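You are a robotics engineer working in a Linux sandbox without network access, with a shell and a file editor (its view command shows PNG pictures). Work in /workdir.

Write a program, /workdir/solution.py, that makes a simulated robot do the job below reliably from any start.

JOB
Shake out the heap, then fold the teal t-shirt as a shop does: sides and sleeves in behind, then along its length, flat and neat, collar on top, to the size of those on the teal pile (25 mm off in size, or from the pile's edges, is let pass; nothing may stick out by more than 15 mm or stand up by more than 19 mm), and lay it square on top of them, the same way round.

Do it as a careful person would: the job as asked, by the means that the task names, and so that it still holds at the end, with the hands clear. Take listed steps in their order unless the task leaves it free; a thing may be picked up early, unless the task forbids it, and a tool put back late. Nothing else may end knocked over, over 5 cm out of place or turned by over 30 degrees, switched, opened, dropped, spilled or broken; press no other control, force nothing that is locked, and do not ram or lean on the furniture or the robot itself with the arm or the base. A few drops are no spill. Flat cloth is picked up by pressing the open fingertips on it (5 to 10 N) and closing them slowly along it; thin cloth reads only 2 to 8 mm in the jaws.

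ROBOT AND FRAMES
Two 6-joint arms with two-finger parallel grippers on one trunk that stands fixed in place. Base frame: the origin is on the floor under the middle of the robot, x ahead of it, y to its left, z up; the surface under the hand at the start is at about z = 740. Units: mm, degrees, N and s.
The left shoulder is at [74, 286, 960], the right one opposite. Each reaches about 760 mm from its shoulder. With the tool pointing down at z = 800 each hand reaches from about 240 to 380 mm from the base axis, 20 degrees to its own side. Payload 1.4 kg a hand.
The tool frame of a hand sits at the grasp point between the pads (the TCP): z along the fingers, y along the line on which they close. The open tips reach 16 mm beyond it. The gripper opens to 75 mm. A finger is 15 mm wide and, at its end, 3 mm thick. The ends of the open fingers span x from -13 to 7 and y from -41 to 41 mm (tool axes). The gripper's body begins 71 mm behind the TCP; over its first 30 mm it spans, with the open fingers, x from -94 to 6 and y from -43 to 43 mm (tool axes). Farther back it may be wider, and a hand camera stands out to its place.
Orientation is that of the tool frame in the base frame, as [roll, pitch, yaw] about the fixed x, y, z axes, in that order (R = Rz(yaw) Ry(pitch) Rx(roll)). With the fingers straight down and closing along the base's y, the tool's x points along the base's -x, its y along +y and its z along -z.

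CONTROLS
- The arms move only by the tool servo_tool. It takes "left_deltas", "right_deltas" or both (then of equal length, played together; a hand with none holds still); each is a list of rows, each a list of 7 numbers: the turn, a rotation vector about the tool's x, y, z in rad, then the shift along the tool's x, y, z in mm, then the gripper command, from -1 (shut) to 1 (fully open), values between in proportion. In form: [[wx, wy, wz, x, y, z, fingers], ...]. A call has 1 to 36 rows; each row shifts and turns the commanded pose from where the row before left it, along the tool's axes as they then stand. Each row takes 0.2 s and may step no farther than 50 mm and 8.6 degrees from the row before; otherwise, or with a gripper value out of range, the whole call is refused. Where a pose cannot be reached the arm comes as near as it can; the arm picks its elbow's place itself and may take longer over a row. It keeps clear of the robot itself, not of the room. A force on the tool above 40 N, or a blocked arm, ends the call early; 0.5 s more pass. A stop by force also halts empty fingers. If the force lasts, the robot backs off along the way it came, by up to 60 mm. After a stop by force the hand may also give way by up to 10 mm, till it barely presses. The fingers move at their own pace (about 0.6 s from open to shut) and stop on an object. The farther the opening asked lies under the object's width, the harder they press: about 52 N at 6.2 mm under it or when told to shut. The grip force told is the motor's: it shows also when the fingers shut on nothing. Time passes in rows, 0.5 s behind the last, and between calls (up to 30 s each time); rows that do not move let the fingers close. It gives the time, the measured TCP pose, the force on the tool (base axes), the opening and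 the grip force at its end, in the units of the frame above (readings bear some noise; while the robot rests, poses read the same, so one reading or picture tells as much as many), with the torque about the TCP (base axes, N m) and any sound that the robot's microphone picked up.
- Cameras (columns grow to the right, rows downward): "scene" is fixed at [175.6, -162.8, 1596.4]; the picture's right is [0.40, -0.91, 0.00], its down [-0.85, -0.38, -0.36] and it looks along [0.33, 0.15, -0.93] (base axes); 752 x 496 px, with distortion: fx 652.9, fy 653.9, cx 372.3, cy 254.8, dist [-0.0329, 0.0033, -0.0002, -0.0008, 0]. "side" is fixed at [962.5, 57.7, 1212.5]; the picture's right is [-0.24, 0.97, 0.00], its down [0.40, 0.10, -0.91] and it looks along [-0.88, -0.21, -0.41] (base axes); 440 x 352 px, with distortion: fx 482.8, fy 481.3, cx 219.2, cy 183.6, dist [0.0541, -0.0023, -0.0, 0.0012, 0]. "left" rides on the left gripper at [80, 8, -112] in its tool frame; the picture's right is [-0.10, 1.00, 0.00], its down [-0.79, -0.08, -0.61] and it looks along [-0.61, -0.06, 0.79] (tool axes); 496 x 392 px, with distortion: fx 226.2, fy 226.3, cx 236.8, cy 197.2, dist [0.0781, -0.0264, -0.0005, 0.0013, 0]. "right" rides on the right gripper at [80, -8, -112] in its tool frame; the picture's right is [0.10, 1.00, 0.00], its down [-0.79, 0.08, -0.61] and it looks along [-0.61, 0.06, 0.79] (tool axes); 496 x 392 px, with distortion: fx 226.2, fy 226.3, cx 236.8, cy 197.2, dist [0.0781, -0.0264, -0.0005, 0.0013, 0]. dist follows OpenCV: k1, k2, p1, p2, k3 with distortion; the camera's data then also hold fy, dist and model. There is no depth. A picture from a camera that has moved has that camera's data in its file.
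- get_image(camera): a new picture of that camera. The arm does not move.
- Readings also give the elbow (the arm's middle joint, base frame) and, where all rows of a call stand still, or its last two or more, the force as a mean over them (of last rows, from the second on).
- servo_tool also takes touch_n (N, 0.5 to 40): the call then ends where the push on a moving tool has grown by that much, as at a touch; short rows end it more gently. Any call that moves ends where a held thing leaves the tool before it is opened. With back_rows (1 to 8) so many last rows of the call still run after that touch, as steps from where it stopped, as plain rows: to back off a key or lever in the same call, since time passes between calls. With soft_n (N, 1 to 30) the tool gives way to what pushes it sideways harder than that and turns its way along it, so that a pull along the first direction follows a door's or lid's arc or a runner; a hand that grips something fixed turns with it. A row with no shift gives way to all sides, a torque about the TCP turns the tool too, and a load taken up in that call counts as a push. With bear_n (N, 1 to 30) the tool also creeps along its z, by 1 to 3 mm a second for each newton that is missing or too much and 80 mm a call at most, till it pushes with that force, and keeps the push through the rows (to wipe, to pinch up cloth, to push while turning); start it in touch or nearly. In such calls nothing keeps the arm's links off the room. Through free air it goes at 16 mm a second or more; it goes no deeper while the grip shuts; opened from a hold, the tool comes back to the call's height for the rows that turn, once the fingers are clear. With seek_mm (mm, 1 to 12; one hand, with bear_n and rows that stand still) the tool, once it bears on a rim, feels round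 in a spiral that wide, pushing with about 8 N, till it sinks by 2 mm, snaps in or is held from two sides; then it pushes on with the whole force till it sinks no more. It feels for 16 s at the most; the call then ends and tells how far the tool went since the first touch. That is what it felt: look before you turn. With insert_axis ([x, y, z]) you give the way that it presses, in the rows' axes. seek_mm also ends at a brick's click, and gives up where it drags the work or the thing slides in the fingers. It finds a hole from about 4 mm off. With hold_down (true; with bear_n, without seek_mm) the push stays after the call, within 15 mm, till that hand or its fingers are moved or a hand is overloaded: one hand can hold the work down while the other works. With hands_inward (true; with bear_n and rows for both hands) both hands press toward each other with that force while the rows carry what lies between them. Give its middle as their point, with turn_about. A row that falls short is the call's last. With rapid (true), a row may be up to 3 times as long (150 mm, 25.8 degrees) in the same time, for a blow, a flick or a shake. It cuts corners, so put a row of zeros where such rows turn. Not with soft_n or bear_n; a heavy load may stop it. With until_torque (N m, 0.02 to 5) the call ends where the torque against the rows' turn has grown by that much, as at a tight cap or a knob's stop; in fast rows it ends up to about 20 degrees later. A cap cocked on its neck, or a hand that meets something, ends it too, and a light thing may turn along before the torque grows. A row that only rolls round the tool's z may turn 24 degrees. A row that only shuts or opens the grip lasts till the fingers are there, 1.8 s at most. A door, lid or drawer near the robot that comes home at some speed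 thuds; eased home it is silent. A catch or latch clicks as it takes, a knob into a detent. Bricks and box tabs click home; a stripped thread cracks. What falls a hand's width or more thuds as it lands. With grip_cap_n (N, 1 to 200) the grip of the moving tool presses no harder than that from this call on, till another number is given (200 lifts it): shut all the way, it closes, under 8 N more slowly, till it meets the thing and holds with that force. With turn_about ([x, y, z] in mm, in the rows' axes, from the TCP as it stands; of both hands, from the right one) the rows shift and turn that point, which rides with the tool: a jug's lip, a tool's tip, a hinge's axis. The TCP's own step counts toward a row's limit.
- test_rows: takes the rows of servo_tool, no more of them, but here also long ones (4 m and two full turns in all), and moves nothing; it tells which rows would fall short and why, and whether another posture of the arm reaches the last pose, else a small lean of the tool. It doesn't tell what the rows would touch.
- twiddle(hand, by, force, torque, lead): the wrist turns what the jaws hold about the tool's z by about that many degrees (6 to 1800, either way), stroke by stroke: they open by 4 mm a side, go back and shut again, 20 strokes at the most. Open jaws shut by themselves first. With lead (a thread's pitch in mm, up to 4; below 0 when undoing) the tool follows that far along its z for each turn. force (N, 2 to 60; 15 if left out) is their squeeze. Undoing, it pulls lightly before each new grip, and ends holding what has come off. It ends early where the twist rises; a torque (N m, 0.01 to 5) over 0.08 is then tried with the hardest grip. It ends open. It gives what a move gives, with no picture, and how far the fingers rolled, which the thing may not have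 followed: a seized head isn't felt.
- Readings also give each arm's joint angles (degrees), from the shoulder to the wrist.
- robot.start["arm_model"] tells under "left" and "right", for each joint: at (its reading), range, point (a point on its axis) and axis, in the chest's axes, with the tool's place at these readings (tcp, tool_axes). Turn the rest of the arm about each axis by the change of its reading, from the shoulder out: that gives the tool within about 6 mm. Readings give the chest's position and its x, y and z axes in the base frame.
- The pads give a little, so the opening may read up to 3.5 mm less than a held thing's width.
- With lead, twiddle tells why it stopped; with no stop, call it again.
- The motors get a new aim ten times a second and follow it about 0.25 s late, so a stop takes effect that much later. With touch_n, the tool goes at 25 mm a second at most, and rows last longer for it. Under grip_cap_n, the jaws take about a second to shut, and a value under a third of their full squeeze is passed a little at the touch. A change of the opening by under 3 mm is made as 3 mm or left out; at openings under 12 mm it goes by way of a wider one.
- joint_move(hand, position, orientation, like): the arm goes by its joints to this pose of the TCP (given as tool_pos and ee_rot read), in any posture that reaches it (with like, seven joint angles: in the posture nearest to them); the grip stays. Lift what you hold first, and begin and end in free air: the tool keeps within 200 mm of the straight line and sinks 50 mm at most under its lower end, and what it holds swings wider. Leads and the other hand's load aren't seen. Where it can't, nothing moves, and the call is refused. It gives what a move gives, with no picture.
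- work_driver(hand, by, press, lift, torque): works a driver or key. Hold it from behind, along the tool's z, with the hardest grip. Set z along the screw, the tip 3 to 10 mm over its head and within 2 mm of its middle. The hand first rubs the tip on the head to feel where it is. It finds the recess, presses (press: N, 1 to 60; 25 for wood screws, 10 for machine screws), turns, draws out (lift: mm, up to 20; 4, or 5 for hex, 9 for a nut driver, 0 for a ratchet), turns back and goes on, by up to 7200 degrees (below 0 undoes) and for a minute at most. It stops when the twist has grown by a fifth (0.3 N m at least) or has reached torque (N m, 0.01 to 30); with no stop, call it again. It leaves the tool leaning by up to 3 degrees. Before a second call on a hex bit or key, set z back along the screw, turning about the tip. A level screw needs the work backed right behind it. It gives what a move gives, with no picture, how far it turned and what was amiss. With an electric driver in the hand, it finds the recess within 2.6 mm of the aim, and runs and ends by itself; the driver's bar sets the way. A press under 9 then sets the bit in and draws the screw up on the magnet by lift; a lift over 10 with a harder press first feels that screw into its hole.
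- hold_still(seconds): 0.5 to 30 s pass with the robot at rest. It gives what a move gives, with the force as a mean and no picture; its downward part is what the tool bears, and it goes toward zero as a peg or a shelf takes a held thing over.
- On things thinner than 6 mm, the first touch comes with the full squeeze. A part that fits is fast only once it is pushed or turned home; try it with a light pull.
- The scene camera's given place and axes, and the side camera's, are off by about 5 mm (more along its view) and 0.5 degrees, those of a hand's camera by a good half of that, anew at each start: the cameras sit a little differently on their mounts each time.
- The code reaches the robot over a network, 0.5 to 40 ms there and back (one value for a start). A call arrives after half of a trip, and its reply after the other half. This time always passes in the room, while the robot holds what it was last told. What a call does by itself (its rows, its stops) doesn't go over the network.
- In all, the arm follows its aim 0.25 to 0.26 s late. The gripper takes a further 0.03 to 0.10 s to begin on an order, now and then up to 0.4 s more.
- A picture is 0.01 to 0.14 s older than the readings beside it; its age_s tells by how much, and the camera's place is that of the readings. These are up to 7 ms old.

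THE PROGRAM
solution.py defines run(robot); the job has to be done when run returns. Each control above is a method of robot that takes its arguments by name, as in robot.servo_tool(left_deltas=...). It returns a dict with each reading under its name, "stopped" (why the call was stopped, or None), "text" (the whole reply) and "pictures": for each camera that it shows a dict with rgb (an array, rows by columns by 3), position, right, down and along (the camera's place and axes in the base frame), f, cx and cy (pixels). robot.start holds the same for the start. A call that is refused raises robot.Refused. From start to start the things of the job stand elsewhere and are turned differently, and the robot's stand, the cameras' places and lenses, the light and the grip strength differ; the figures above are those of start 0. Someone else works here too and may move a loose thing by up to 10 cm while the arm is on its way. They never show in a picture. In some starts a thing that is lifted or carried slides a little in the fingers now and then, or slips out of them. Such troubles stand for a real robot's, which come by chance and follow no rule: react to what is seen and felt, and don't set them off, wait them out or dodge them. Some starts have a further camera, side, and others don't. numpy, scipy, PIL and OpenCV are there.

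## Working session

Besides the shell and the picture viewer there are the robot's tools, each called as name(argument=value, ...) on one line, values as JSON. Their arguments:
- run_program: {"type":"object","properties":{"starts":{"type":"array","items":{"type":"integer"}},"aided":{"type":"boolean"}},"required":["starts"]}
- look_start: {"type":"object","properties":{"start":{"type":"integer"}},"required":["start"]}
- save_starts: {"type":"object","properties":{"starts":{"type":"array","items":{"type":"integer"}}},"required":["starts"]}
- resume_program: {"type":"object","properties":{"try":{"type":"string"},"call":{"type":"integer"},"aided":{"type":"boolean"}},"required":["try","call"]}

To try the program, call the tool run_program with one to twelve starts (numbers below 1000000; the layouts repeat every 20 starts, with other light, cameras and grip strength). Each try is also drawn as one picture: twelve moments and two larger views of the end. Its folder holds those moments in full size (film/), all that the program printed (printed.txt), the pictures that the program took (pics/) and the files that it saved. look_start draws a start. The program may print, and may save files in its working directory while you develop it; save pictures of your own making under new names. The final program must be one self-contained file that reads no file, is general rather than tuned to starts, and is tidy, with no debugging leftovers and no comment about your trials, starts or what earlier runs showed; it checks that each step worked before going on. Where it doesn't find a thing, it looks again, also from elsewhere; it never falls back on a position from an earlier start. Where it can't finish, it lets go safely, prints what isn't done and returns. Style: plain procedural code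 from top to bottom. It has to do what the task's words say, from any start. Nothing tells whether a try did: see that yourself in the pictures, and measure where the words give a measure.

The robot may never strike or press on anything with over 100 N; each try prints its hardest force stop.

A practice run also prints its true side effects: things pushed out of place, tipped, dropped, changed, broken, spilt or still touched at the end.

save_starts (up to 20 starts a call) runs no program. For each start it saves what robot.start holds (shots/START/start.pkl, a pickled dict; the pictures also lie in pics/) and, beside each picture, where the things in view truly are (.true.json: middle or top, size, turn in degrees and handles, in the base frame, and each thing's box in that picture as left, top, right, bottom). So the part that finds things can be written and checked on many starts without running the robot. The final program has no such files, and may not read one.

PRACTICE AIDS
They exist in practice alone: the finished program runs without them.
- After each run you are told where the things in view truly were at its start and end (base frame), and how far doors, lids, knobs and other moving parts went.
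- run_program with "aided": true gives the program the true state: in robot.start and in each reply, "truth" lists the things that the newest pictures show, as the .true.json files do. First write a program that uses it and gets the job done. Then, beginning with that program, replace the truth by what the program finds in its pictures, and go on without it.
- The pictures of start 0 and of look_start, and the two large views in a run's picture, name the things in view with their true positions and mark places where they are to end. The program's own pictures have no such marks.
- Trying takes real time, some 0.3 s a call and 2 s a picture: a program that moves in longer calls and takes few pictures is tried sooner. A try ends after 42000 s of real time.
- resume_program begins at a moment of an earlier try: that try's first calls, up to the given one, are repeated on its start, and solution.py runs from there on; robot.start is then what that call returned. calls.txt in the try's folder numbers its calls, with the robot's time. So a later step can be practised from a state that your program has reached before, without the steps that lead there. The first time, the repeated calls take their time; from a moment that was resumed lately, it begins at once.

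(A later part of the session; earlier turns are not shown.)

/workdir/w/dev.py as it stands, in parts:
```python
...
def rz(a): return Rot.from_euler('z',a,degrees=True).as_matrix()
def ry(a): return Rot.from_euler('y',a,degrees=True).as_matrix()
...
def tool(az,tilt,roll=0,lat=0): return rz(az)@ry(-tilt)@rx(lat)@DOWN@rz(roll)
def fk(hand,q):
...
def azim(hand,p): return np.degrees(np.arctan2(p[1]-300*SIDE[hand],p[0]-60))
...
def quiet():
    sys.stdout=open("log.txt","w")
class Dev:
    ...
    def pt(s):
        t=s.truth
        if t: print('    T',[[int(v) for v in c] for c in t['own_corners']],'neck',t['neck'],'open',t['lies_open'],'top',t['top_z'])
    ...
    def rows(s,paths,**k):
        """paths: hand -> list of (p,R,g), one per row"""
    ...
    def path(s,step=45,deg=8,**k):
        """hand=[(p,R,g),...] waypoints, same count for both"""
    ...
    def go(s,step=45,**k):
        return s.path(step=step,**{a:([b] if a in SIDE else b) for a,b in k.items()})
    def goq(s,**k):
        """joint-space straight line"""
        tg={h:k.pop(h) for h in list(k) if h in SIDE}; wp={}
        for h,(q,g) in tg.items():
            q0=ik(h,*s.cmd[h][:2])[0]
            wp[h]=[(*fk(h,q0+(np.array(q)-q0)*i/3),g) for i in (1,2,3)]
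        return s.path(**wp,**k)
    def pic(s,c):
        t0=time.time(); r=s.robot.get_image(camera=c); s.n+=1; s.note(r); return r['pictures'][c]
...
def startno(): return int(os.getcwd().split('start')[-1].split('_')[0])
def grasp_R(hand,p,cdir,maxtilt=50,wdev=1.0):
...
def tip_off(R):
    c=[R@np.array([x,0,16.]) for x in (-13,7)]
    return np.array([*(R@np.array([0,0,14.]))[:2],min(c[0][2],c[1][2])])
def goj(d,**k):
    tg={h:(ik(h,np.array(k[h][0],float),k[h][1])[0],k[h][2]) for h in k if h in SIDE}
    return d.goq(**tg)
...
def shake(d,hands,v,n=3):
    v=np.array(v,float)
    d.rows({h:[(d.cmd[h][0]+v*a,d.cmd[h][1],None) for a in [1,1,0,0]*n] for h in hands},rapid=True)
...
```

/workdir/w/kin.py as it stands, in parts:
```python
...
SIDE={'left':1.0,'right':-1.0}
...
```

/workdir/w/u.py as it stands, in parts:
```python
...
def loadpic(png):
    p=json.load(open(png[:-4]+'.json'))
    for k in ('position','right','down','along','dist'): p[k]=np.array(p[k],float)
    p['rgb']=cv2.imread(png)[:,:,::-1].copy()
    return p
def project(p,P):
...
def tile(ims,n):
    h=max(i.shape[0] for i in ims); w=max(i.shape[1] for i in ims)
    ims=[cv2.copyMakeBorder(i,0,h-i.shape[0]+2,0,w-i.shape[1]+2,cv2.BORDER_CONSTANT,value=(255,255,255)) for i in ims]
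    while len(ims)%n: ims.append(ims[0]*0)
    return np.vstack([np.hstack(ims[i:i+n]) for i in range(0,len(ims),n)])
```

View /workdir/w/t.png

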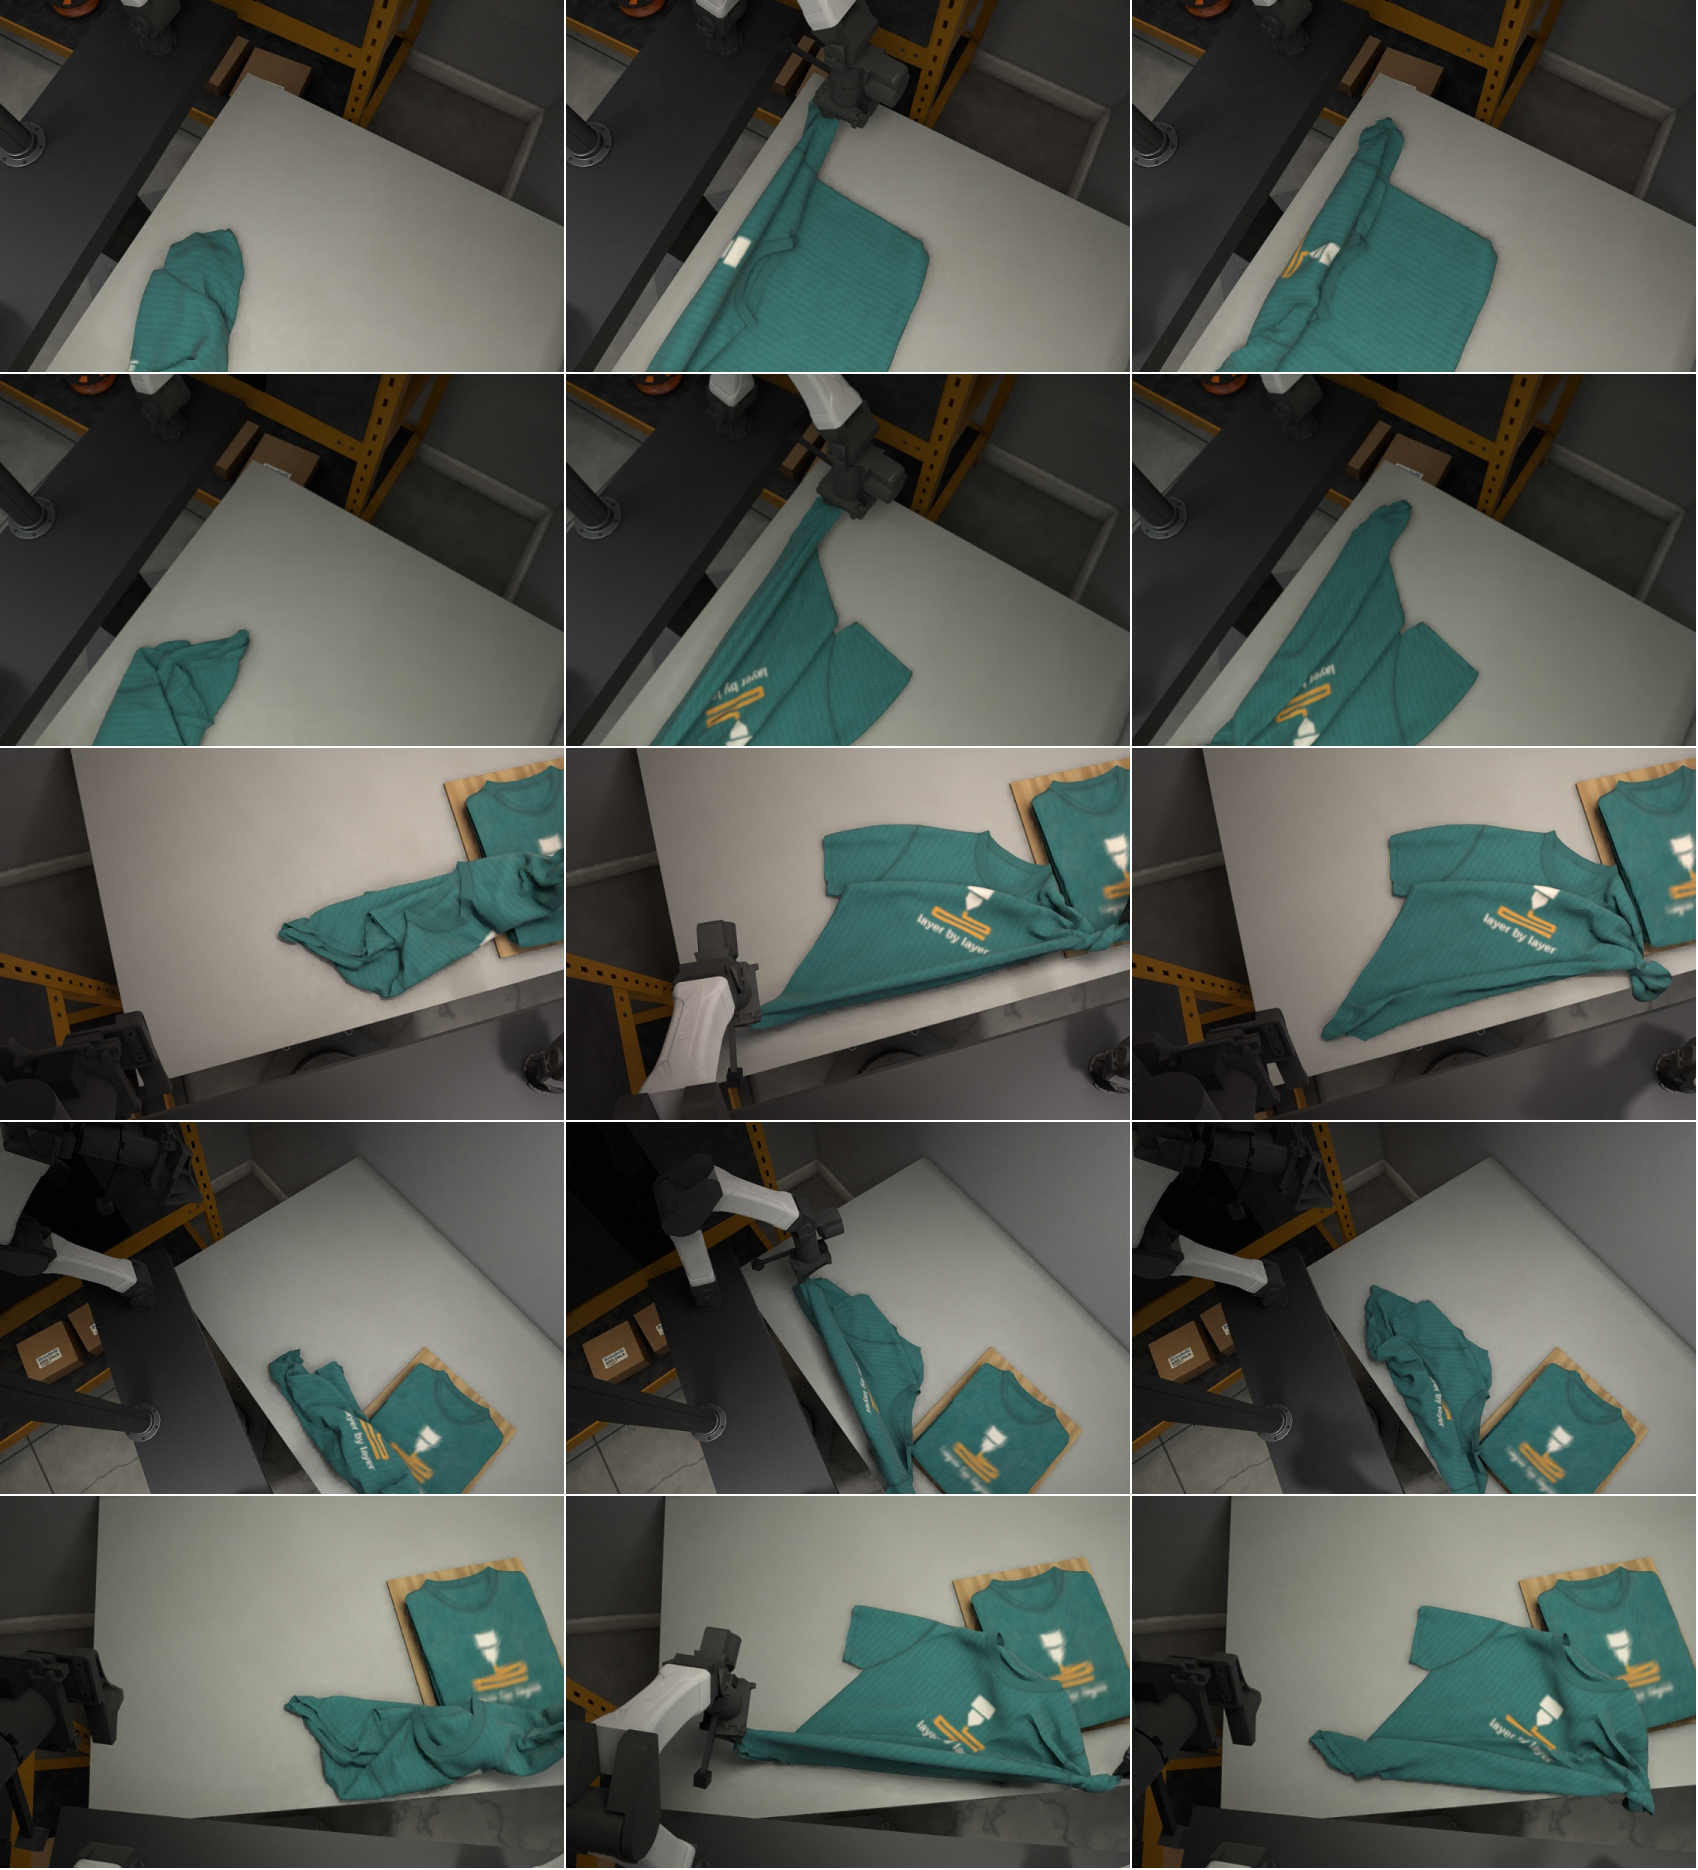

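```bash
cd /workdir; grep -A1 -E "^#7 " runs/006_start*/log.txt | grep real; grep -E "^#6 " runs/006_start*/log.txt; cat > w/cal1.py <<'E'
import sys,glob; sys.path.insert(0,'w')
from u import *
from scipy.optimize import least_squares
from scipy.spatial.transform import Rotation as Rot
from scipy.ndimage import map_coordinates,gaussian_filter
def moved(p,w,t=(0,0,0)):
    q=dict(p); R=Rot.from_rotvec(np.radians(w)).as_matrix()
    for k in ('right','down','along'): q[k]=R@p[k]
    q['position']=p['position']+t; return q
def table_pts(T):
    x,y,a,W,D=T; a=np.radians(a); u=np.array([np.cos(a),np.sin(a),0]); v=np.array([np.sin(a),-np.cos(a),0]); o=np.array([x,y,740])
    s=np.linspace(0.02,0.98,60)[:,None]
    P=np.vstack([o+v*W*s,o+u*D*s,o+u*D+v*W*s,o+v*W+u*D*s]); N=np.repeat([u,v,-u,-v],60,0)
    return P,N
def search(p,T,rad):
    P,N=table_pts(T); a=project(p,P); tn=np.cross(N,[0,0,1]); t=project(p,P+tn)-a; n=np.stack([t[:,1],-t[:,0]],1); n/=np.linalg.norm(n,axis=1,keepdims=True)+1e-9
    n*=np.sign(((project(p,P+N)-a)*n).sum(1))[:,None]
    g=p.setdefault('g',gaussian_filter(np.log(p['rgb'].mean(2)+8),0.8)); H,W=g.shape
    s=np.arange(-rad,rad+.01,0.25); Q=a[:,None]+n[:,None]*s[None,:,None]
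    I=map_coordinates(g,[Q[...,1],Q[...,0]],order=1,mode='nearest'); G=I[:,4:]-I[:,:-4]; k=G.argmax(1); e=Q[np.arange(len(Q)),k+2]
    ok=(a[:,0]>3)&(a[:,0]<W-4)&(a[:,1]>3)&(a[:,1]<H-4)&(G.max(1)>0.04)&(k>0)&(k<G.shape[1]-1)
    return e,n,ok
for s,T0 in ((3,(208,365,-2)),(13,(160,390,13)),(7,(250,310,-12)),(0,(290,290,-14)),(4,(290,310,-11)),(19,(90,450,17))):
    fs=sorted(glob.glob(f'runs/005_start{s}/pics/*.png')); ps=[loadpic(f) for f in fs if ('scene' in f and '006' in f) or (('left' in f or 'right' in f) and '000_' not in f)][:-1]
    n=len(ps); T=np.array([*T0,1400,800.]); w=np.zeros((n,3))
    for rad in (25,15,8,4,3):
        obs=[search(moved(p,w[i]),T,rad) for i,p in enumerate(ps)]
        def res(x):
            P,_=table_pts(x[:5]); r=[]
            for i,p in enumerate(ps):
                e,nn,ok=obs[i]; ww=x[5+3*i:8+3*i]
                r.append(((project(moved(p,ww),P)-e)*nn).sum(1)[ok]); r.append(ww/(0.3 if i==0 else 6))
            return np.concatenate(r)
        x=least_squares(res,np.r_[T,w.ravel()],loss='cauchy',f_scale=max(0.5,rad/5),max_nfev=25).x; T=x[:5]; w=x[5:].reshape(n,3)
    print(s,T.round(1)); ims=[]
    for i,p in enumerate(ps):
        e,nn,ok=obs[i]; q=moved(p,w[i]); r=((project(q,table_pts(T)[0])-e)*nn).sum(1)
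        A=np.stack([p['right'],p['down'],p['along']])
        if s in(3,13): print('  ',i,'w base',w[i].round(1),'cam',(A@w[i]).round(1),'inl',(ok&(abs(r)<1)).reshape(4,60).sum(1))
        im=p['rgb'][:,:,::-1].copy()
        for a in project(q,table_pts(T)[0]): cv2.circle(im,tuple(int(round(v)) for v in a),1,(0,0,255),-1)
        ims.append(cv2.resize(im,(330,261),interpolation=cv2.INTER_AREA))
    cv2.imwrite(f'w/cal{s}.png',tile(ims,6))
E
timeout 550 python3 w/cal1.py
```

```text
runs/006_start11/log.txt:#7 real 117.0 sim 12.3 
runs/006_start13/log.txt:#7 real 99.7 sim 14.6 
runs/006_start23/log.txt:#7 real 91.4 sim 12.7 
runs/006_start3/log.txt:#7 real 202.9 sim 15.4 
runs/006_start31/log.txt:#7 real 170.8 sim 15.8 
runs/006_start43/log.txt:#7 real 123.6 sim 12.8 
runs/006_start63/log.txt:#7 real 124.2 sim 13.4 
runs/006_start73/log.txt:#7 real 188.7 sim 17.7 
runs/006_start11/log.txt:#6 real 13.9 sim 9.4 
runs/006_start13/log.txt:#6 real 13.3 sim 11.5 
runs/006_start23/log.txt:#6 real 14.8 sim 9.8 
runs/006_start3/log.txt:#6 real 17.5 sim 9.5 
runs/006_start31/log.txt:#6 real 15.9 sim 9.9 
runs/006_start43/log.txt:#6 real 16.0 sim 9.4 
runs/006_start63/log.txt:#6 real 14.7 sim 9.3 
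runs/006_start73/log.txt:#6 real 17.6 sim 9.6 
3 [ 213.   384.8   -3.4 1399.3  792.6]
   0 w base [-0.3  0.3 -0.2] cam [-0.3  0.4  0.1] inl [ 3 60 46  0]
   1 w base [ 1.2  0.3 -0.6] cam [ 0.3 -0.3  1.2] inl [ 0 32 40  0]
   2 w base [ 1.2 -1.4  0.9] cam [-1.5  1.   0.9] inl [ 0 25 58  0]
   3 w base [ 1.7 -1.1 -0.6] cam [0.6 0.3 2.1] inl [35  0 54 36]
   4 w base [ 1.9 -0.9 -0.3] cam [ 0.8 -0.1  2. ] inl [19  0 53 60]
   5 w base [ 1.  -0.3 -0.5] cam [ 0.3 -0.7  0.8] inl [18  0 51 52]
   6 w base [ 1.3 -0.9 -0.3] cam [ 0.9 -1.2  0.8] inl [43  0 23 60]
   7 w base [ 2.2 -0.6 -0.7] cam [-0.5 -0.1  2.3] inl [ 0 22 52  3]
   8 w base [ 1.7  0.3 -0.6] cam [-0.4 -0.2  1.7] inl [ 0 50 23  0]
   9 w base [ 1.2  0.1 -0.8] cam [ 0.2 -0.3  1.4] inl [ 0 39 39  0]
   10 w base [ 1.5 -0.2  0.6] cam [-1.3  0.9  0.5] inl [11 58 21  0]
   11 w base [ 1.1 -0.3  1. ] cam [-1.2  1.   0.4] inl [ 0 55 20  0]
   12 w base [ 1.  -1.1  1.1] cam [-1.2 -0.9 -1.1] inl [15 41 18  0]
   13 w base [ 1.1 -0.6  1. ] cam [-0.9 -0.6 -1.2] inl [18 43  0  0]
   14 w base [ 0.9 -0.2  1.1] cam [0.9 1.1 0.4] inl [ 0 43 36  0]
   15 w base [ 0.6 -0.7  0.8] cam [0.6 1.  0.4] inl [ 0  0 42 20]
   16 w base [ 1.4 -1.4  0.8] cam [-1.5  1.1  0.9] inl [ 0 26 58  0]
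   17 w base [ 0.9 -2.3 -0.1] cam [-1.7  1.1  1.4] inl [ 1  0 40 26]
13 [ 146.6  425.7    9.4 1403.2  799.7]
   0 w base [-0.1 -0.3 -1. ] cam [-0.   0.7  0.8] inl [27 59 39  0]
   1 w base [-5.3 -1.8  2.4] cam [-2.   1.3 -5.6] inl [ 0 23 58  0]
   2 w base [-1.1  0.5 -1.2] cam [ 0.6 -1.4 -0.7] inl [ 0  4 60 33]
   3 w base [-0.7  1.2 -7.7] cam [-0.1 -7.5  2.2] inl [ 3  0  3 11]
   4 w base [-4.1  2.8  2.5] cam [-1.   2.1 -5. ] inl [21  0 46 60]
   5 w base [-4.5  0.9  2.8] cam [-1.2  3.9 -3.6] inl [22  0 31 60]
   6 w base [-2.8  3.2  2.9] cam [-0.8  3.4 -3.9] inl [43  0  2 60]
   7 w base [-3.7  2.3  2.6] cam [ 0.6  1.9 -4.7] inl [ 3 12 49 25]
   8 w base [-4.8 -0.6  2.4] cam [ 0.8  1.3 -5.2] inl [ 0 29 36  0]
   9 w base [-4.7 -1.8  3. ] cam [-2.   1.2 -5.4] inl [ 0 21 58  0]
   10 w base [-1.7 -1.1 -1.4] cam [ 0.6 -2.1 -1.1] inl [ 9 57 33  0]
   11 w base [-1.7 -0.7 -1.6] cam [ 0.9 -1.7 -1.5] inl [ 0 57 34  0]
   12 w base [-1.2  0.2 -1.4] cam [1.8 0.3 0.5] inl [18 43 30  0]
   13 w base [-1.7 -0.8 -1.7] cam [2.4 0.6 0.4] inl [16 60  3  0]
   14 w base [-1.4 -1.  -1.4] cam [-2.  -0.6 -0.7] inl [ 0 28 40 24]
   15 w base [-1.3 -0.2 -0.6] cam [-1.3 -0.1 -0.8] inl [ 0  0 45 28]
   16 w base [-1.3  0.4 -0.8] cam [ 0.5 -1.2 -0.8] inl [ 0  4 56 33]
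   17 w base [ 3.8  2.3 -8.8] cam [ 3.8 -4.8  7.7] inl [ 1  0  6 12]
7 [ 273.1  352.6  -11.8 1407.6  802.5]
0 [ 351.3  356.5  -15.2 1409.7  800.4]
4 [ 303.8  340.3  -13.1 1408.1  804.1]
19 [ 127.1  431.2   12.  1408.   797.1]
```

View /workdir/w/cal3.png

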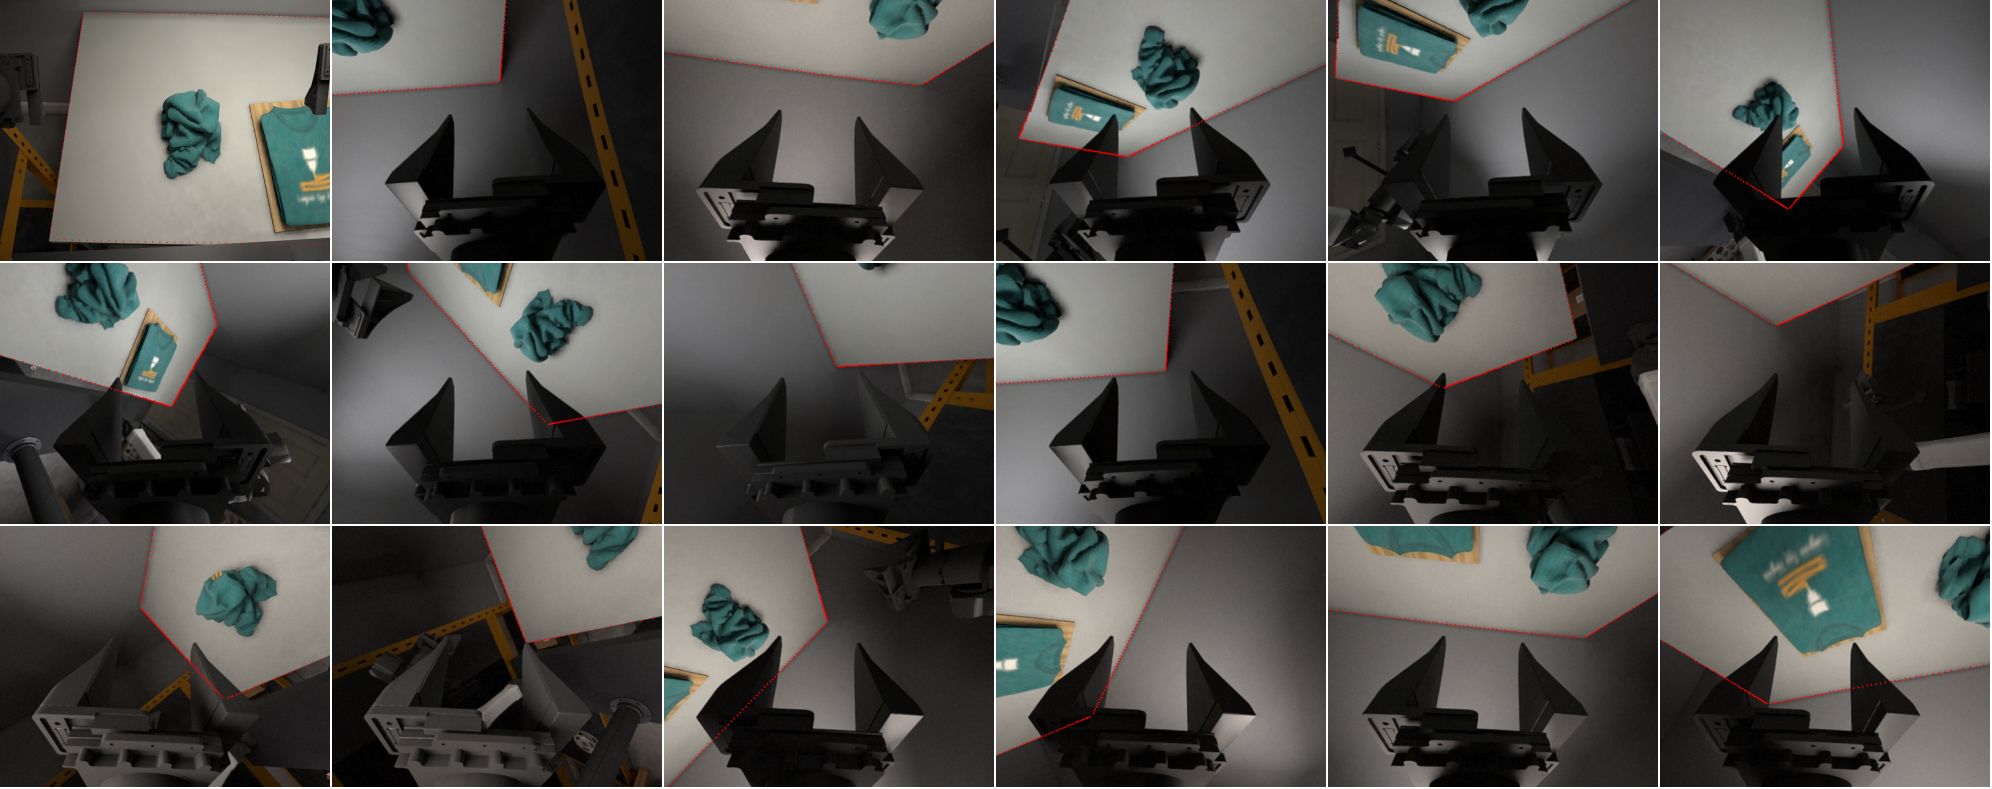

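```bash
cd /workdir; cat > w/surv.py <<'E'
import sys,glob; sys.path.insert(0,'w')
from u import *
from dev import *
p0=loadpic('shots/0/pics/000_left.png')
def cam(hand,q):
    p,R=fk(hand,q); s=SIDE[hand]; c=dict(p0)
    c['position']=p+R@[80,8*s,-112]; c['right']=R@[-0.1*s,.995,0]; c['down']=R@[-.788,-.079*s,-.61]; c['along']=R@[-.607,-.061*s,.792]
    return c,p,R
M=np.ones((392,496),np.uint8)
cv2.fillPoly(M,[np.array([(178,150),(195,160),(198,255),(280,255),(280,150),(305,148),(425,262),(425,392),(25,392),(25,275)])],0)
X,Y=np.meshgrid(np.arange(150,1000,30),np.arange(-750,451,30),indexing='ij'); P=np.stack([X,Y,X*0+740],-1).reshape(-1,3).astype(float)
wt=np.where((P[:,1]>-400)&(P[:,0]<850),1,0.4)
def qual(hand,q):
    c,p,R=cam(hand,q)
    if max(p[1],c['position'][1])>330 or min(p[0],c['position'][0])<170 or p[2]<980: return None
    uv=project(c,P); u=np.round(uv[:,0]).astype(int); v=np.round(uv[:,1]).astype(int)
    vis=(u>8)&(u<487)&(v>8)&(v<383); u2=np.clip(u if hand=='left' else 474-u,0,495)
    vis&=M[np.clip(v,0,391),u2]>0
    d=P-c['position']; r=np.linalg.norm(d,axis=1); cs=(d@c['along'])/r
    res=r/226*cs**1.5/np.sqrt(-d[:,2]/r)*(1+0.4*np.hypot(d[:,0],d[:,1])/-d[:,2])
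    return np.where(vis,np.clip(1.25-res/8,0,1),0)
rng=np.random.default_rng(0); C={}
for h in SIDE:
    L=[]
    while len(L)<12000:
        q=np.array([rng.uniform(-75,5)*SIDE[h],rng.uniform(-25,50),rng.uniform(15,90),rng.uniform(70,85),rng.uniform(-45,45),rng.uniform(-112,112)]).round()
        a=qual(h,q)
        if a is not None: L.append((q,a.astype(np.float32)))
    C[h]=(np.array([l[0] for l in L]),np.array([l[1] for l in L]))
for hs in (['left','right'],['left','left','right','right'],['left','left'],['right','right']):
    sel=[0]*len(hs)
    for it in range(5):
        for i,h in enumerate(hs):
            o=np.max([C[g][1][sel[j]] for j,g in enumerate(hs) if j!=i],0)
            sc=np.maximum(C[h][1],o)@wt; sel[i]=sc.argmax()
    a=np.max([C[g][1][sel[j]] for j,g in enumerate(hs)],0)
    print(hs,sc.max()/wt.sum(),'cover',((a>0)@wt)/wt.sum())
    for j,g in enumerate(hs): c,p,R=cam(g,C[g][0][sel[j]]); print('   ',g,C[g][0][sel[j]],c['position'].round(),p.round(),(C[g][1][sel[j]]>0)@wt/wt.sum())
E
python3 w/surv.py
```

```text
['left', 'right'] 0.7056239750611638 cover 0.9046126287505594
    left [-68.  -0.  85.  77.  40.  93.] [ 287.   85. 1275.] [ 308.   61. 1142.] 0.6459919390953872
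    right [  30.  -20.   89.   80.   -3. -110.] [ 329. -280. 1273.] [ 321. -207. 1156.] 0.5228392297357813
['left', 'left', 'right', 'right'] 0.8917545590147649 cover 0.9690998656515892
    left [ -35.   44.   42.   71.  -32. -106.] [ 386.  -89. 1186.] [ 423. -106. 1055.] 0.3716972682489925
    left [-37.  23.  64.  84.  23.  97.] [ 460.  167. 1204.] [ 445.  142. 1069.] 0.43103448275862066
    right [ 20.  27.  57.  79.  39. 110.] [ 414.  -36. 1252.] [ 430.  -20. 1116.] 0.4361845051500223
    right [  0.  39.  60.  73. -36. -92.] [ 516. -432. 1143.] [ 524. -434. 1006.] 0.17913121361397222
['left', 'left'] 0.730309372531743 cover 0.8837886251679351
    left [-68.   4.  87.  79.  21. 108.] [ 307.   29. 1205.] [ 277.   26. 1071.] 0.3694581280788177
    left [-67.  -2.  85.  71.  40. 110.] [ 294.   62. 1297.] [ 319.   44. 1163.] 0.6874160322436182
['right', 'right'] 0.6892619488141062 cover 0.8481862964621582
    right [  74.   27.   57.   85.  -45. -109.] [ 294.   81. 1259.] [ 318.   65. 1124.] 0.634796238244514
    right [ 42.  -4.  79.  84. -10. -83.] [ 337. -228. 1243.] [ 331. -153. 1128.] 0.4888042991491266/workdir/w/surv.py:20: RuntimeWarning: invalid value encountered in power
  res=r/226*cs**1.5/np.sqrt(-d[:,2]/r)*(1+0.4*np.hypot(d[:,0],d[:,1])/-d[:,2])
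```

```bash
cd /workdir; python3 - <<'E'
src=open('w/surv.py').read().split('rng=np')[0]
exec(src)
import warnings; warnings.simplefilter('ignore')
from scipy.optimize import differential_evolution as de
def B(h): 
    s=SIDE[h]; return [tuple(sorted((-75*s,5*s))),(-25,50),(20,100),(40,83),(-80,80),(-112,112)]
def solve(hs,seed):
    def f(x):
        a=[qual(h,x[6*i:6*i+6]) for i,h in enumerate(hs)]
        if any(v is None for v in a): return 0
        return -np.max(a,0)@wt/wt.sum()
    r=de(f,sum([B(h) for h in hs],[]),seed=seed,maxiter=120,popsize=12,polish=False,tol=0)
    print(hs,-r.fun)
    for i,h in enumerate(hs):
        q=r.x[6*i:6*i+6].round(); c,p,R=cam(h,q); a=qual(h,q)
        print('   ',h,q,c['position'].round(),p.round(),c['along'].round(2),None if a is None else (a>0)@wt/wt.sum())
for seed in (0,1):
    solve(['left'],seed); solve(['right'],seed); solve(['left','right'],seed)
E
```

```text
['left'] 0.5683126849541934
    left [-74.  11.  63.  82.  38. 112.] [ 276.  -11. 1323.] [ 294.  -26. 1187.] [ 0.1  -0.11 -0.99] 0.6800268696820422
['right'] 0.4554261844173646
    right [ -4.  36.  45.  82.  50. 107.] [ 507. -211. 1264.] [ 533. -178. 1133.] [ 0.18  0.21 -0.96] 0.570309001343484
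['left', 'right'] 0.7636792290972658
    left [-71.  28.  49.  79.  47. 112.] [ 310.  -69. 1302.] [ 347.  -75. 1170.] [ 0.24 -0.05 -0.97] 0.6567398119122253
    right [  75.   -9.   93.   82.  -22. -107.] [ 256.  -64. 1239.] [ 231.  -56. 1103.] [-0.22  0.06 -0.97] 0.37617554858934166
['left'] 0.4517696557484748
    left [  -4.    8.   54.   83.  -38. -106.] [ 341.  151. 1371.] [ 407.  139. 1250.] [ 0.48 -0.05 -0.88] 0.5864308105687415
['right'] 0.5618365604637376
    right [  74.  -16.   94.   83.  -45. -112.] [ 238. -105. 1310.] [ 268. -107. 1175.] [ 0.18 -0.01 -0.98] 0.7261531571876398
['left', 'right'] 0.7144714540339286
    left [-75. -15.  98.  83.  21.  91.] [ 247.  126. 1229.] [ 220.   94. 1098.] [-0.23 -0.23 -0.95] 0.3759516345723242
    right [  68.   24.   72.   66.  -47. -112.] [ 332.   62. 1225.] [ 364.   54. 1091.] [ 0.2  -0.06 -0.98] 0.5953873712494401
```

```bash
cd /workdir; cat >> w/dev.py <<'E'
VIEW={'left':[-70,0,78,80,42,110],'right':[70,0,78,80,-42,-110]}
PARK={'left':[-8,-25,80,80,0,0],'right':[-35,-25,80,80,0,0]}
def survey(d,hands=('left','right'),tag=''):
    d.goq(**{h:(PARK[h],1) for h in hands}); d.pic('scene')
    for h in hands:
        d.goq(**{h:(VIEW[h],1)}); d.pic(h); d.goq(**{h:(PARK[h],1)})
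    print('SURVEY',tag,d.n); d.pt()
def lean(hand,p,R0,m=4):
    a=azim(hand,p)
    for t in range(0,170,2):
        for dy in (0,10,-10,20,-20,30,-30,45,-45):
            R=rz(a)@ry(-t)@rz(-a)@rz(dy)@R0
            if ok(hand,p,R,m): return R
    raise Exception(f'unreachable {hand} {p}')
def pinch(d,pts,width=0.4,press=16,z=740,hover=90):
    P={}
    for h,(p,cdir) in pts.items():
        R=grasp_R(h,[p[0],p[1],z+16],cdir)
        P[h]=(np.array([p[0],p[1],z])-tip_off(R),R)
    goj(d,**{h:(p+[0,0,hover],R,width) for h,(p,R) in P.items()})
    d.path(**{h:[(p+[0,0,20],R,width),(p+[0,0,-press/2],R,width),(p+[0,0,-press],R,width)] for h,(p,R) in P.items()})
    d.rows({h:[(p+[0,0,-press],R,-1)] for h,(p,R) in P.items()})
    d.yaw=getattr(d,'yaw',{})
    for h,(p,R) in P.items(): d.yaw[h]=np.degrees(np.arctan2(R[1,1],R[0,1]))-90
def plan(d,h,pts,fade=True):
    out=[]
    for p in pts:
        p=np.array(p,float); a=azim(h,p); k=np.clip((p[2]-900)/350,0,1) if fade else 0
        y=d.yaw[h]; y=y+((a-y+180)%360-180)*k
        if fade and k>0: d.yaw[h]=y if k<1 else a
        out.append((p,lean(h,p,tool(y,0)),None))
    return out
def carry(d,step=45,fade=True,**k):
    tg={h:k.pop(h) for h in list(k) if h in SIDE}; wp={h:[] for h in tg}
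    cur={h:d.cmd[h][0] for h in tg}
    for j in range(len(next(iter(tg.values())))):
        n=int(max(1,max(np.ceil(np.linalg.norm(np.array(tg[h][j])-cur[h])/(3*step-1)) for h in tg)))
        for h in tg:
            wp[h]+=[cur[h]+(np.array(tg[h][j])-cur[h])*i/n for i in range(1,n+1)]
            cur[h]=np.array(tg[h][j],float)
    return d.path(step=step,**{h:plan(d,h,wp[h],fade) for h in tg},**k)
def meas(d,h): return np.array(d.last[h+'_tool_pos'])
def stretch(d,mid,u,z,w0):
    mid=np.array([mid[0],mid[1],z]); u=np.array([u[0],u[1],0]); w=w0
    def at(w):
        l=mid+u*w/2; 
        if l[1]>300: l=l-u*(l[1]-300)/u[1]
        return l,l-u*w
    l,r=at(w); carry(d,left=[l],right=[r])
    while w<900:
        gap=np.linalg.norm(meas(d,'left')-meas(d,'right')); print('   w',w,'gap',gap.round())
        if w-gap>30: break
        w+=50; l,r=at(w); carry(d,left=[l],right=[r])
    return gap
def fling(d,x1,xend,drop=4,dx=0):
    P={}
    for h in SIDE:
        p=d.cmd[h][0]; top=np.array([x1,p[1],p[2]-40]); low=np.array([x1+dx,p[1],900])
        P[h]=plan(d,h,[p+(top-p)*i/3 for i in (1,2,3)]+[top+(low-top)*i/drop for i in range(1,drop+1)])
    d.path(step=149,deg=25,rapid=True,**P); d.pt()
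    carry(d,**{h:[[xend+60,d.cmd[h][0][1],800],[xend,d.cmd[h][0][1],775]] for h in SIDE})
def letgo(d,hands,up=110):
    d.go(**{h:(None,None,0.3) for h in hands})
    d.go(**{h:(d.cmd[h][0]+[0,0,up],lean(h,d.cmd[h][0]+[0,0,up],d.cmd[h][1]),0.3) for h in hands})
def corner(d,i,inset=15,toward=None):
    t=d.truth; c=np.array(t['own_corners'][i][:2]); m=np.array(t['centre'][:2]) if toward is None else np.array(toward[:2])
    u=(m-c)/np.linalg.norm(m-c)
    return c+u*inset, np.degrees(np.arctan2(u[1],u[0]))
E
cat > solution.py <<'E'
import sys; sys.path.insert(0,'/workdir/w')
from dev import *
def run(robot):
    quiet(); s=startno(); v=s//20
    d=Dev(robot)
    for h in SIDE:
        p=d.cmd[h][0].copy(); p[2]=max(p[2],990)
        d.go(**{h:(p,None,1)})
    survey(d,tag='heap')
    p,a=corner(d,2,12)
    pinch(d,{'right':(p,a)},hover=150); d.pt()
    carry(d,right=[[p[0],p[1],900],[400,80,1250],[350,60,1520]]); d.pt()
    shake(d,['right'],[0,0,-100],2); d.pt()
    carry(d,right=[[380,-170,1400],[400,-420,1150]]); survey(d,['left'],'tip')
    oc=np.array(d.truth['own_corners']); i=int(np.argmax(oc[:,1])); print('far corner',i)
    p,a=corner(d,i,15)
    pinch(d,{'left':(p,a)}); d.pt()
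    carry(d,left=[[p[0],p[1],900]],right=[d.cmd['right'][0]])
    g=stretch(d,[520,-70],[0,1],1330,680); d.pt()
    shake(d,SIDE,[-100,0,0],2); d.pt()
    carry(d,**{h:[[600,d.cmd[h][0][1],1200],[300,d.cmd[h][0][1],830]] for h in SIDE}); d.pt()
    j={0:3,1:3,3:1}[i]
    if i==1: print('odd')
    letgo(d,['right']); survey(d,['right'],'second')
    p,a=corner(d,j,15)
    pinch(d,{'right':(p,a)}); d.pt()
    carry(d,left=[[330,250,950]],right=[[p[0],p[1],900]])
    g=stretch(d,[330,40],[0,1],1400,480); d.pt()
    shake(d,SIDE,[0,0,-80],2); d.pt()
    fling(d,[600,600,560,600][v%4],280,drop=[4,4,4,5][v%4],dx=[0,50,80,0][v%4]); d.pt()
    letgo(d,SIDE); survey(d,tag='flat')
E
```

```text
(no output)
```

run_program(starts=[3,31,51,71], aided=true)

```text
start 3: the program ran to its end; ended at 150 s after 58 calls; force stops 0; side effects: none; picture: runs/007_start3/film.png
truly, at the start (base frame, mm): teal t-shirt middle [503.0, -74.0, 784.0], its own corners (two of the hem, then the upper outer ends) [[500.0, 20.0, 744.0], [521.0, -86.0, 742.0], [382.0, 13.0, 752.0], [566.0, -8.0, 741.0]], the middle of its top edge [465.0, -182.0, 745.0], 12% lying open; folded teal t-shirt middle [392.0, -472.0, 777.0], turned -86.0 degrees; folded teal t-shirt middle [398.0, -477.0, 758.0], turned -89.0 degrees; shirt board middle [400.0, -475.0, 744.0], turned -88.0 degrees; smoked cupboard door middle [-67.0, 484.0, 1228.0], turned to 0.0 degrees (shut 0.0, open 110.0)
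truly, at the end (base frame, mm): teal t-shirt middle [461.0, -13.0, 747.0], its own corners (two of the hem, then the upper outer ends) [[281.0, 274.0, 742.0], [618.0, 360.0, 742.0], [519.0, -92.0, 741.0], [286.0, -267.0, 750.0]], the middle of its top edge [559.0, -271.0, 744.0], 71% lying open; smoked cupboard door middle [-67.0, 484.0, 1228.0], turned to 0.0 degrees (shut 0.0, open 110.0); folded teal t-shirt middle [392.0, -472.0, 777.0], turned -86.0 degrees
truly, parts that move: smoked cupboard door turns from 0 (shut) to 110 (open) degrees: 0 at the start, 0 to 0 on the way, 0 at the end

start 31: the program crashed; ended at 78 s after 35 calls; force stops 0; side effects: shop shirt is still touched; picture: runs/007_start31/film.png
truly, at the start (base frame, mm): teal t-shirt middle [533.0, -44.0, 784.0], its own corners (two of the hem, then the upper outer ends) [[525.0, 49.0, 744.0], [552.0, -55.0, 742.0], [408.0, 36.0, 752.0], [593.0, 24.0, 741.0]], the middle of its top edge [501.0, -154.0, 745.0], 12% lying open; folded teal t-shirt middle [446.0, -513.0, 777.0], turned -91.0 degrees; folded teal t-shirt middle [452.0, -519.0, 758.0], turned -93.0 degrees; shirt board middle [454.0, -517.0, 744.0], turned -92.0 degrees
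truly, at the end (base frame, mm): teal t-shirt middle [636.0, 123.0, 854.0], its own corners (two of the hem, then the upper outer ends) [[712.0, 174.0, 1069.0], [639.0, 138.0, 784.0], [405.0, 33.0, 748.0], [607.0, 225.0, 741.0]], the middle of its top edge [637.0, 60.0, 743.0], 13% lying open; folded teal t-shirt middle [446.0, -513.0, 777.0], turned -91.0 degrees; folded teal t-shirt middle [452.0, -519.0, 758.0], turned -93.0 degrees; shirt board middle [454.0, -517.0, 744.0], turned -92.0 degrees
truly, parts that move: smoked cupboard door turns from 0 (shut) to 110 (open) degrees: 0 at the start, 0 to 0 on the way, 0 at the end
Traceback (most recent call last):
  File "solution.py", line 26, in run
    pinch(d,{'right':(p,a)}); d.pt()
    ~~~~~^^^^^^^^^^^^^^^^^^^
  File "/workdir/w/dev.py", line 160, in pinch
    R=grasp_R(h,[p[0],p[1],z+16],cdir)
  File "/workdir/w/dev.py", line 108, in grasp_R
    if best is None: raise Exception(f'no grasp {hand} {p}')
                     ^^^^^^^^^^^^^^^^^^^^^^^^^^^^^^^^^^^^^^^
Exception: no grasp right [np.float64(611.1021310168621), np.float64(210.57181504414024), 756]

start 51: the program crashed; ended at 78 s after 35 calls; force stops 0; side effects: shop shirt is still touched; picture: runs/007_start51/film.png
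truly, at the start (base frame, mm): teal t-shirt middle [533.0, -44.0, 784.0], its own corners (two of the hem, then the upper outer ends) [[525.0, 49.0, 744.0], [552.0, -55.0, 742.0], [408.0, 36.0, 752.0], [593.0, 24.0, 741.0]], the middle of its top edge [501.0, -154.0, 745.0], 12% lying open; folded teal t-shirt middle [446.0, -513.0, 777.0], turned -91.0 degrees; folded teal t-shirt middle [452.0, -519.0, 758.0], turned -93.0 degrees; shirt board middle [454.0, -517.0, 744.0], turned -92.0 degrees; smoked cupboard door middle [-65.0, 483.0, 1228.0], turned to 0.0 degrees (shut 0.0, open 110.0)
truly, at the end (base frame, mm): teal t-shirt middle [646.0, 177.0, 839.0], its own corners (two of the hem, then the upper outer ends) [[699.0, 260.0, 1040.0], [609.0, 165.0, 799.0], [457.0, 52.0, 755.0], [631.0, 291.0, 741.0]], the middle of its top edge [636.0, 117.0, 743.0], 13% lying open; folded teal t-shirt middle [446.0, -513.0, 777.0], turned -91.0 degrees; folded teal t-shirt middle [452.0, -519.0, 758.0], turned -93.0 degrees; shirt board middle [454.0, -517.0, 744.0], turned -92.0 degrees
truly, parts that move: smoked cupboard door turns from 0 (shut) to 110 (open) degrees: 0 at the start, 0 to 0 on the way, 0 at the end
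Traceback (most recent call last):
  File "solution.py", line 26, in run
    pinch(d,{'right':(p,a)}); d.pt()
    ~~~~~^^^^^^^^^^^^^^^^^^^
  File "/workdir/w/dev.py", line 160, in pinch
    R=grasp_R(h,[p[0],p[1],z+16],cdir)
  File "/workdir/w/dev.py", line 108, in grasp_R
    if best is None: raise Exception(f'no grasp {hand} {p}')
                     ^^^^^^^^^^^^^^^^^^^^^^^^^^^^^^^^^^^^^^^
Exception: no grasp right [np.float64(632.9568176885708), np.float64(276.1281855668618), 756]

start 71: the program ran to its end; ended at 91 s after 53 calls; force stops 0; side effects: shop shirt is still touched; picture: runs/007_start71/film.png
truly, at the start (base frame, mm): teal t-shirt middle [533.0, -44.0, 784.0], its own corners (two of the hem, then the upper outer ends) [[525.0, 49.0, 744.0], [552.0, -55.0, 742.0], [408.0, 36.0, 752.0], [593.0, 24.0, 741.0]], the middle of its top edge [501.0, -154.0, 745.0], 12% lying open; smoked cupboard door middle [-65.0, 483.0, 1228.0], turned to 0.0 degrees (shut 0.0, open 110.0)
truly, at the end (base frame, mm): teal t-shirt middle [347.0, -2.0, 762.0], its own corners (two of the hem, then the upper outer ends) [[161.0, 6.0, 809.0], [293.0, 57.0, 742.0], [316.0, -124.0, 747.0], [406.0, 116.0, 741.0]], the middle of its top edge [534.0, -78.0, 745.0], 22% lying open
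truly, parts that move: smoked cupboard door turns from 0 (shut) to 110 (open) degrees: 0 at the start, 0 to 0 on the way, 0 at the end
```

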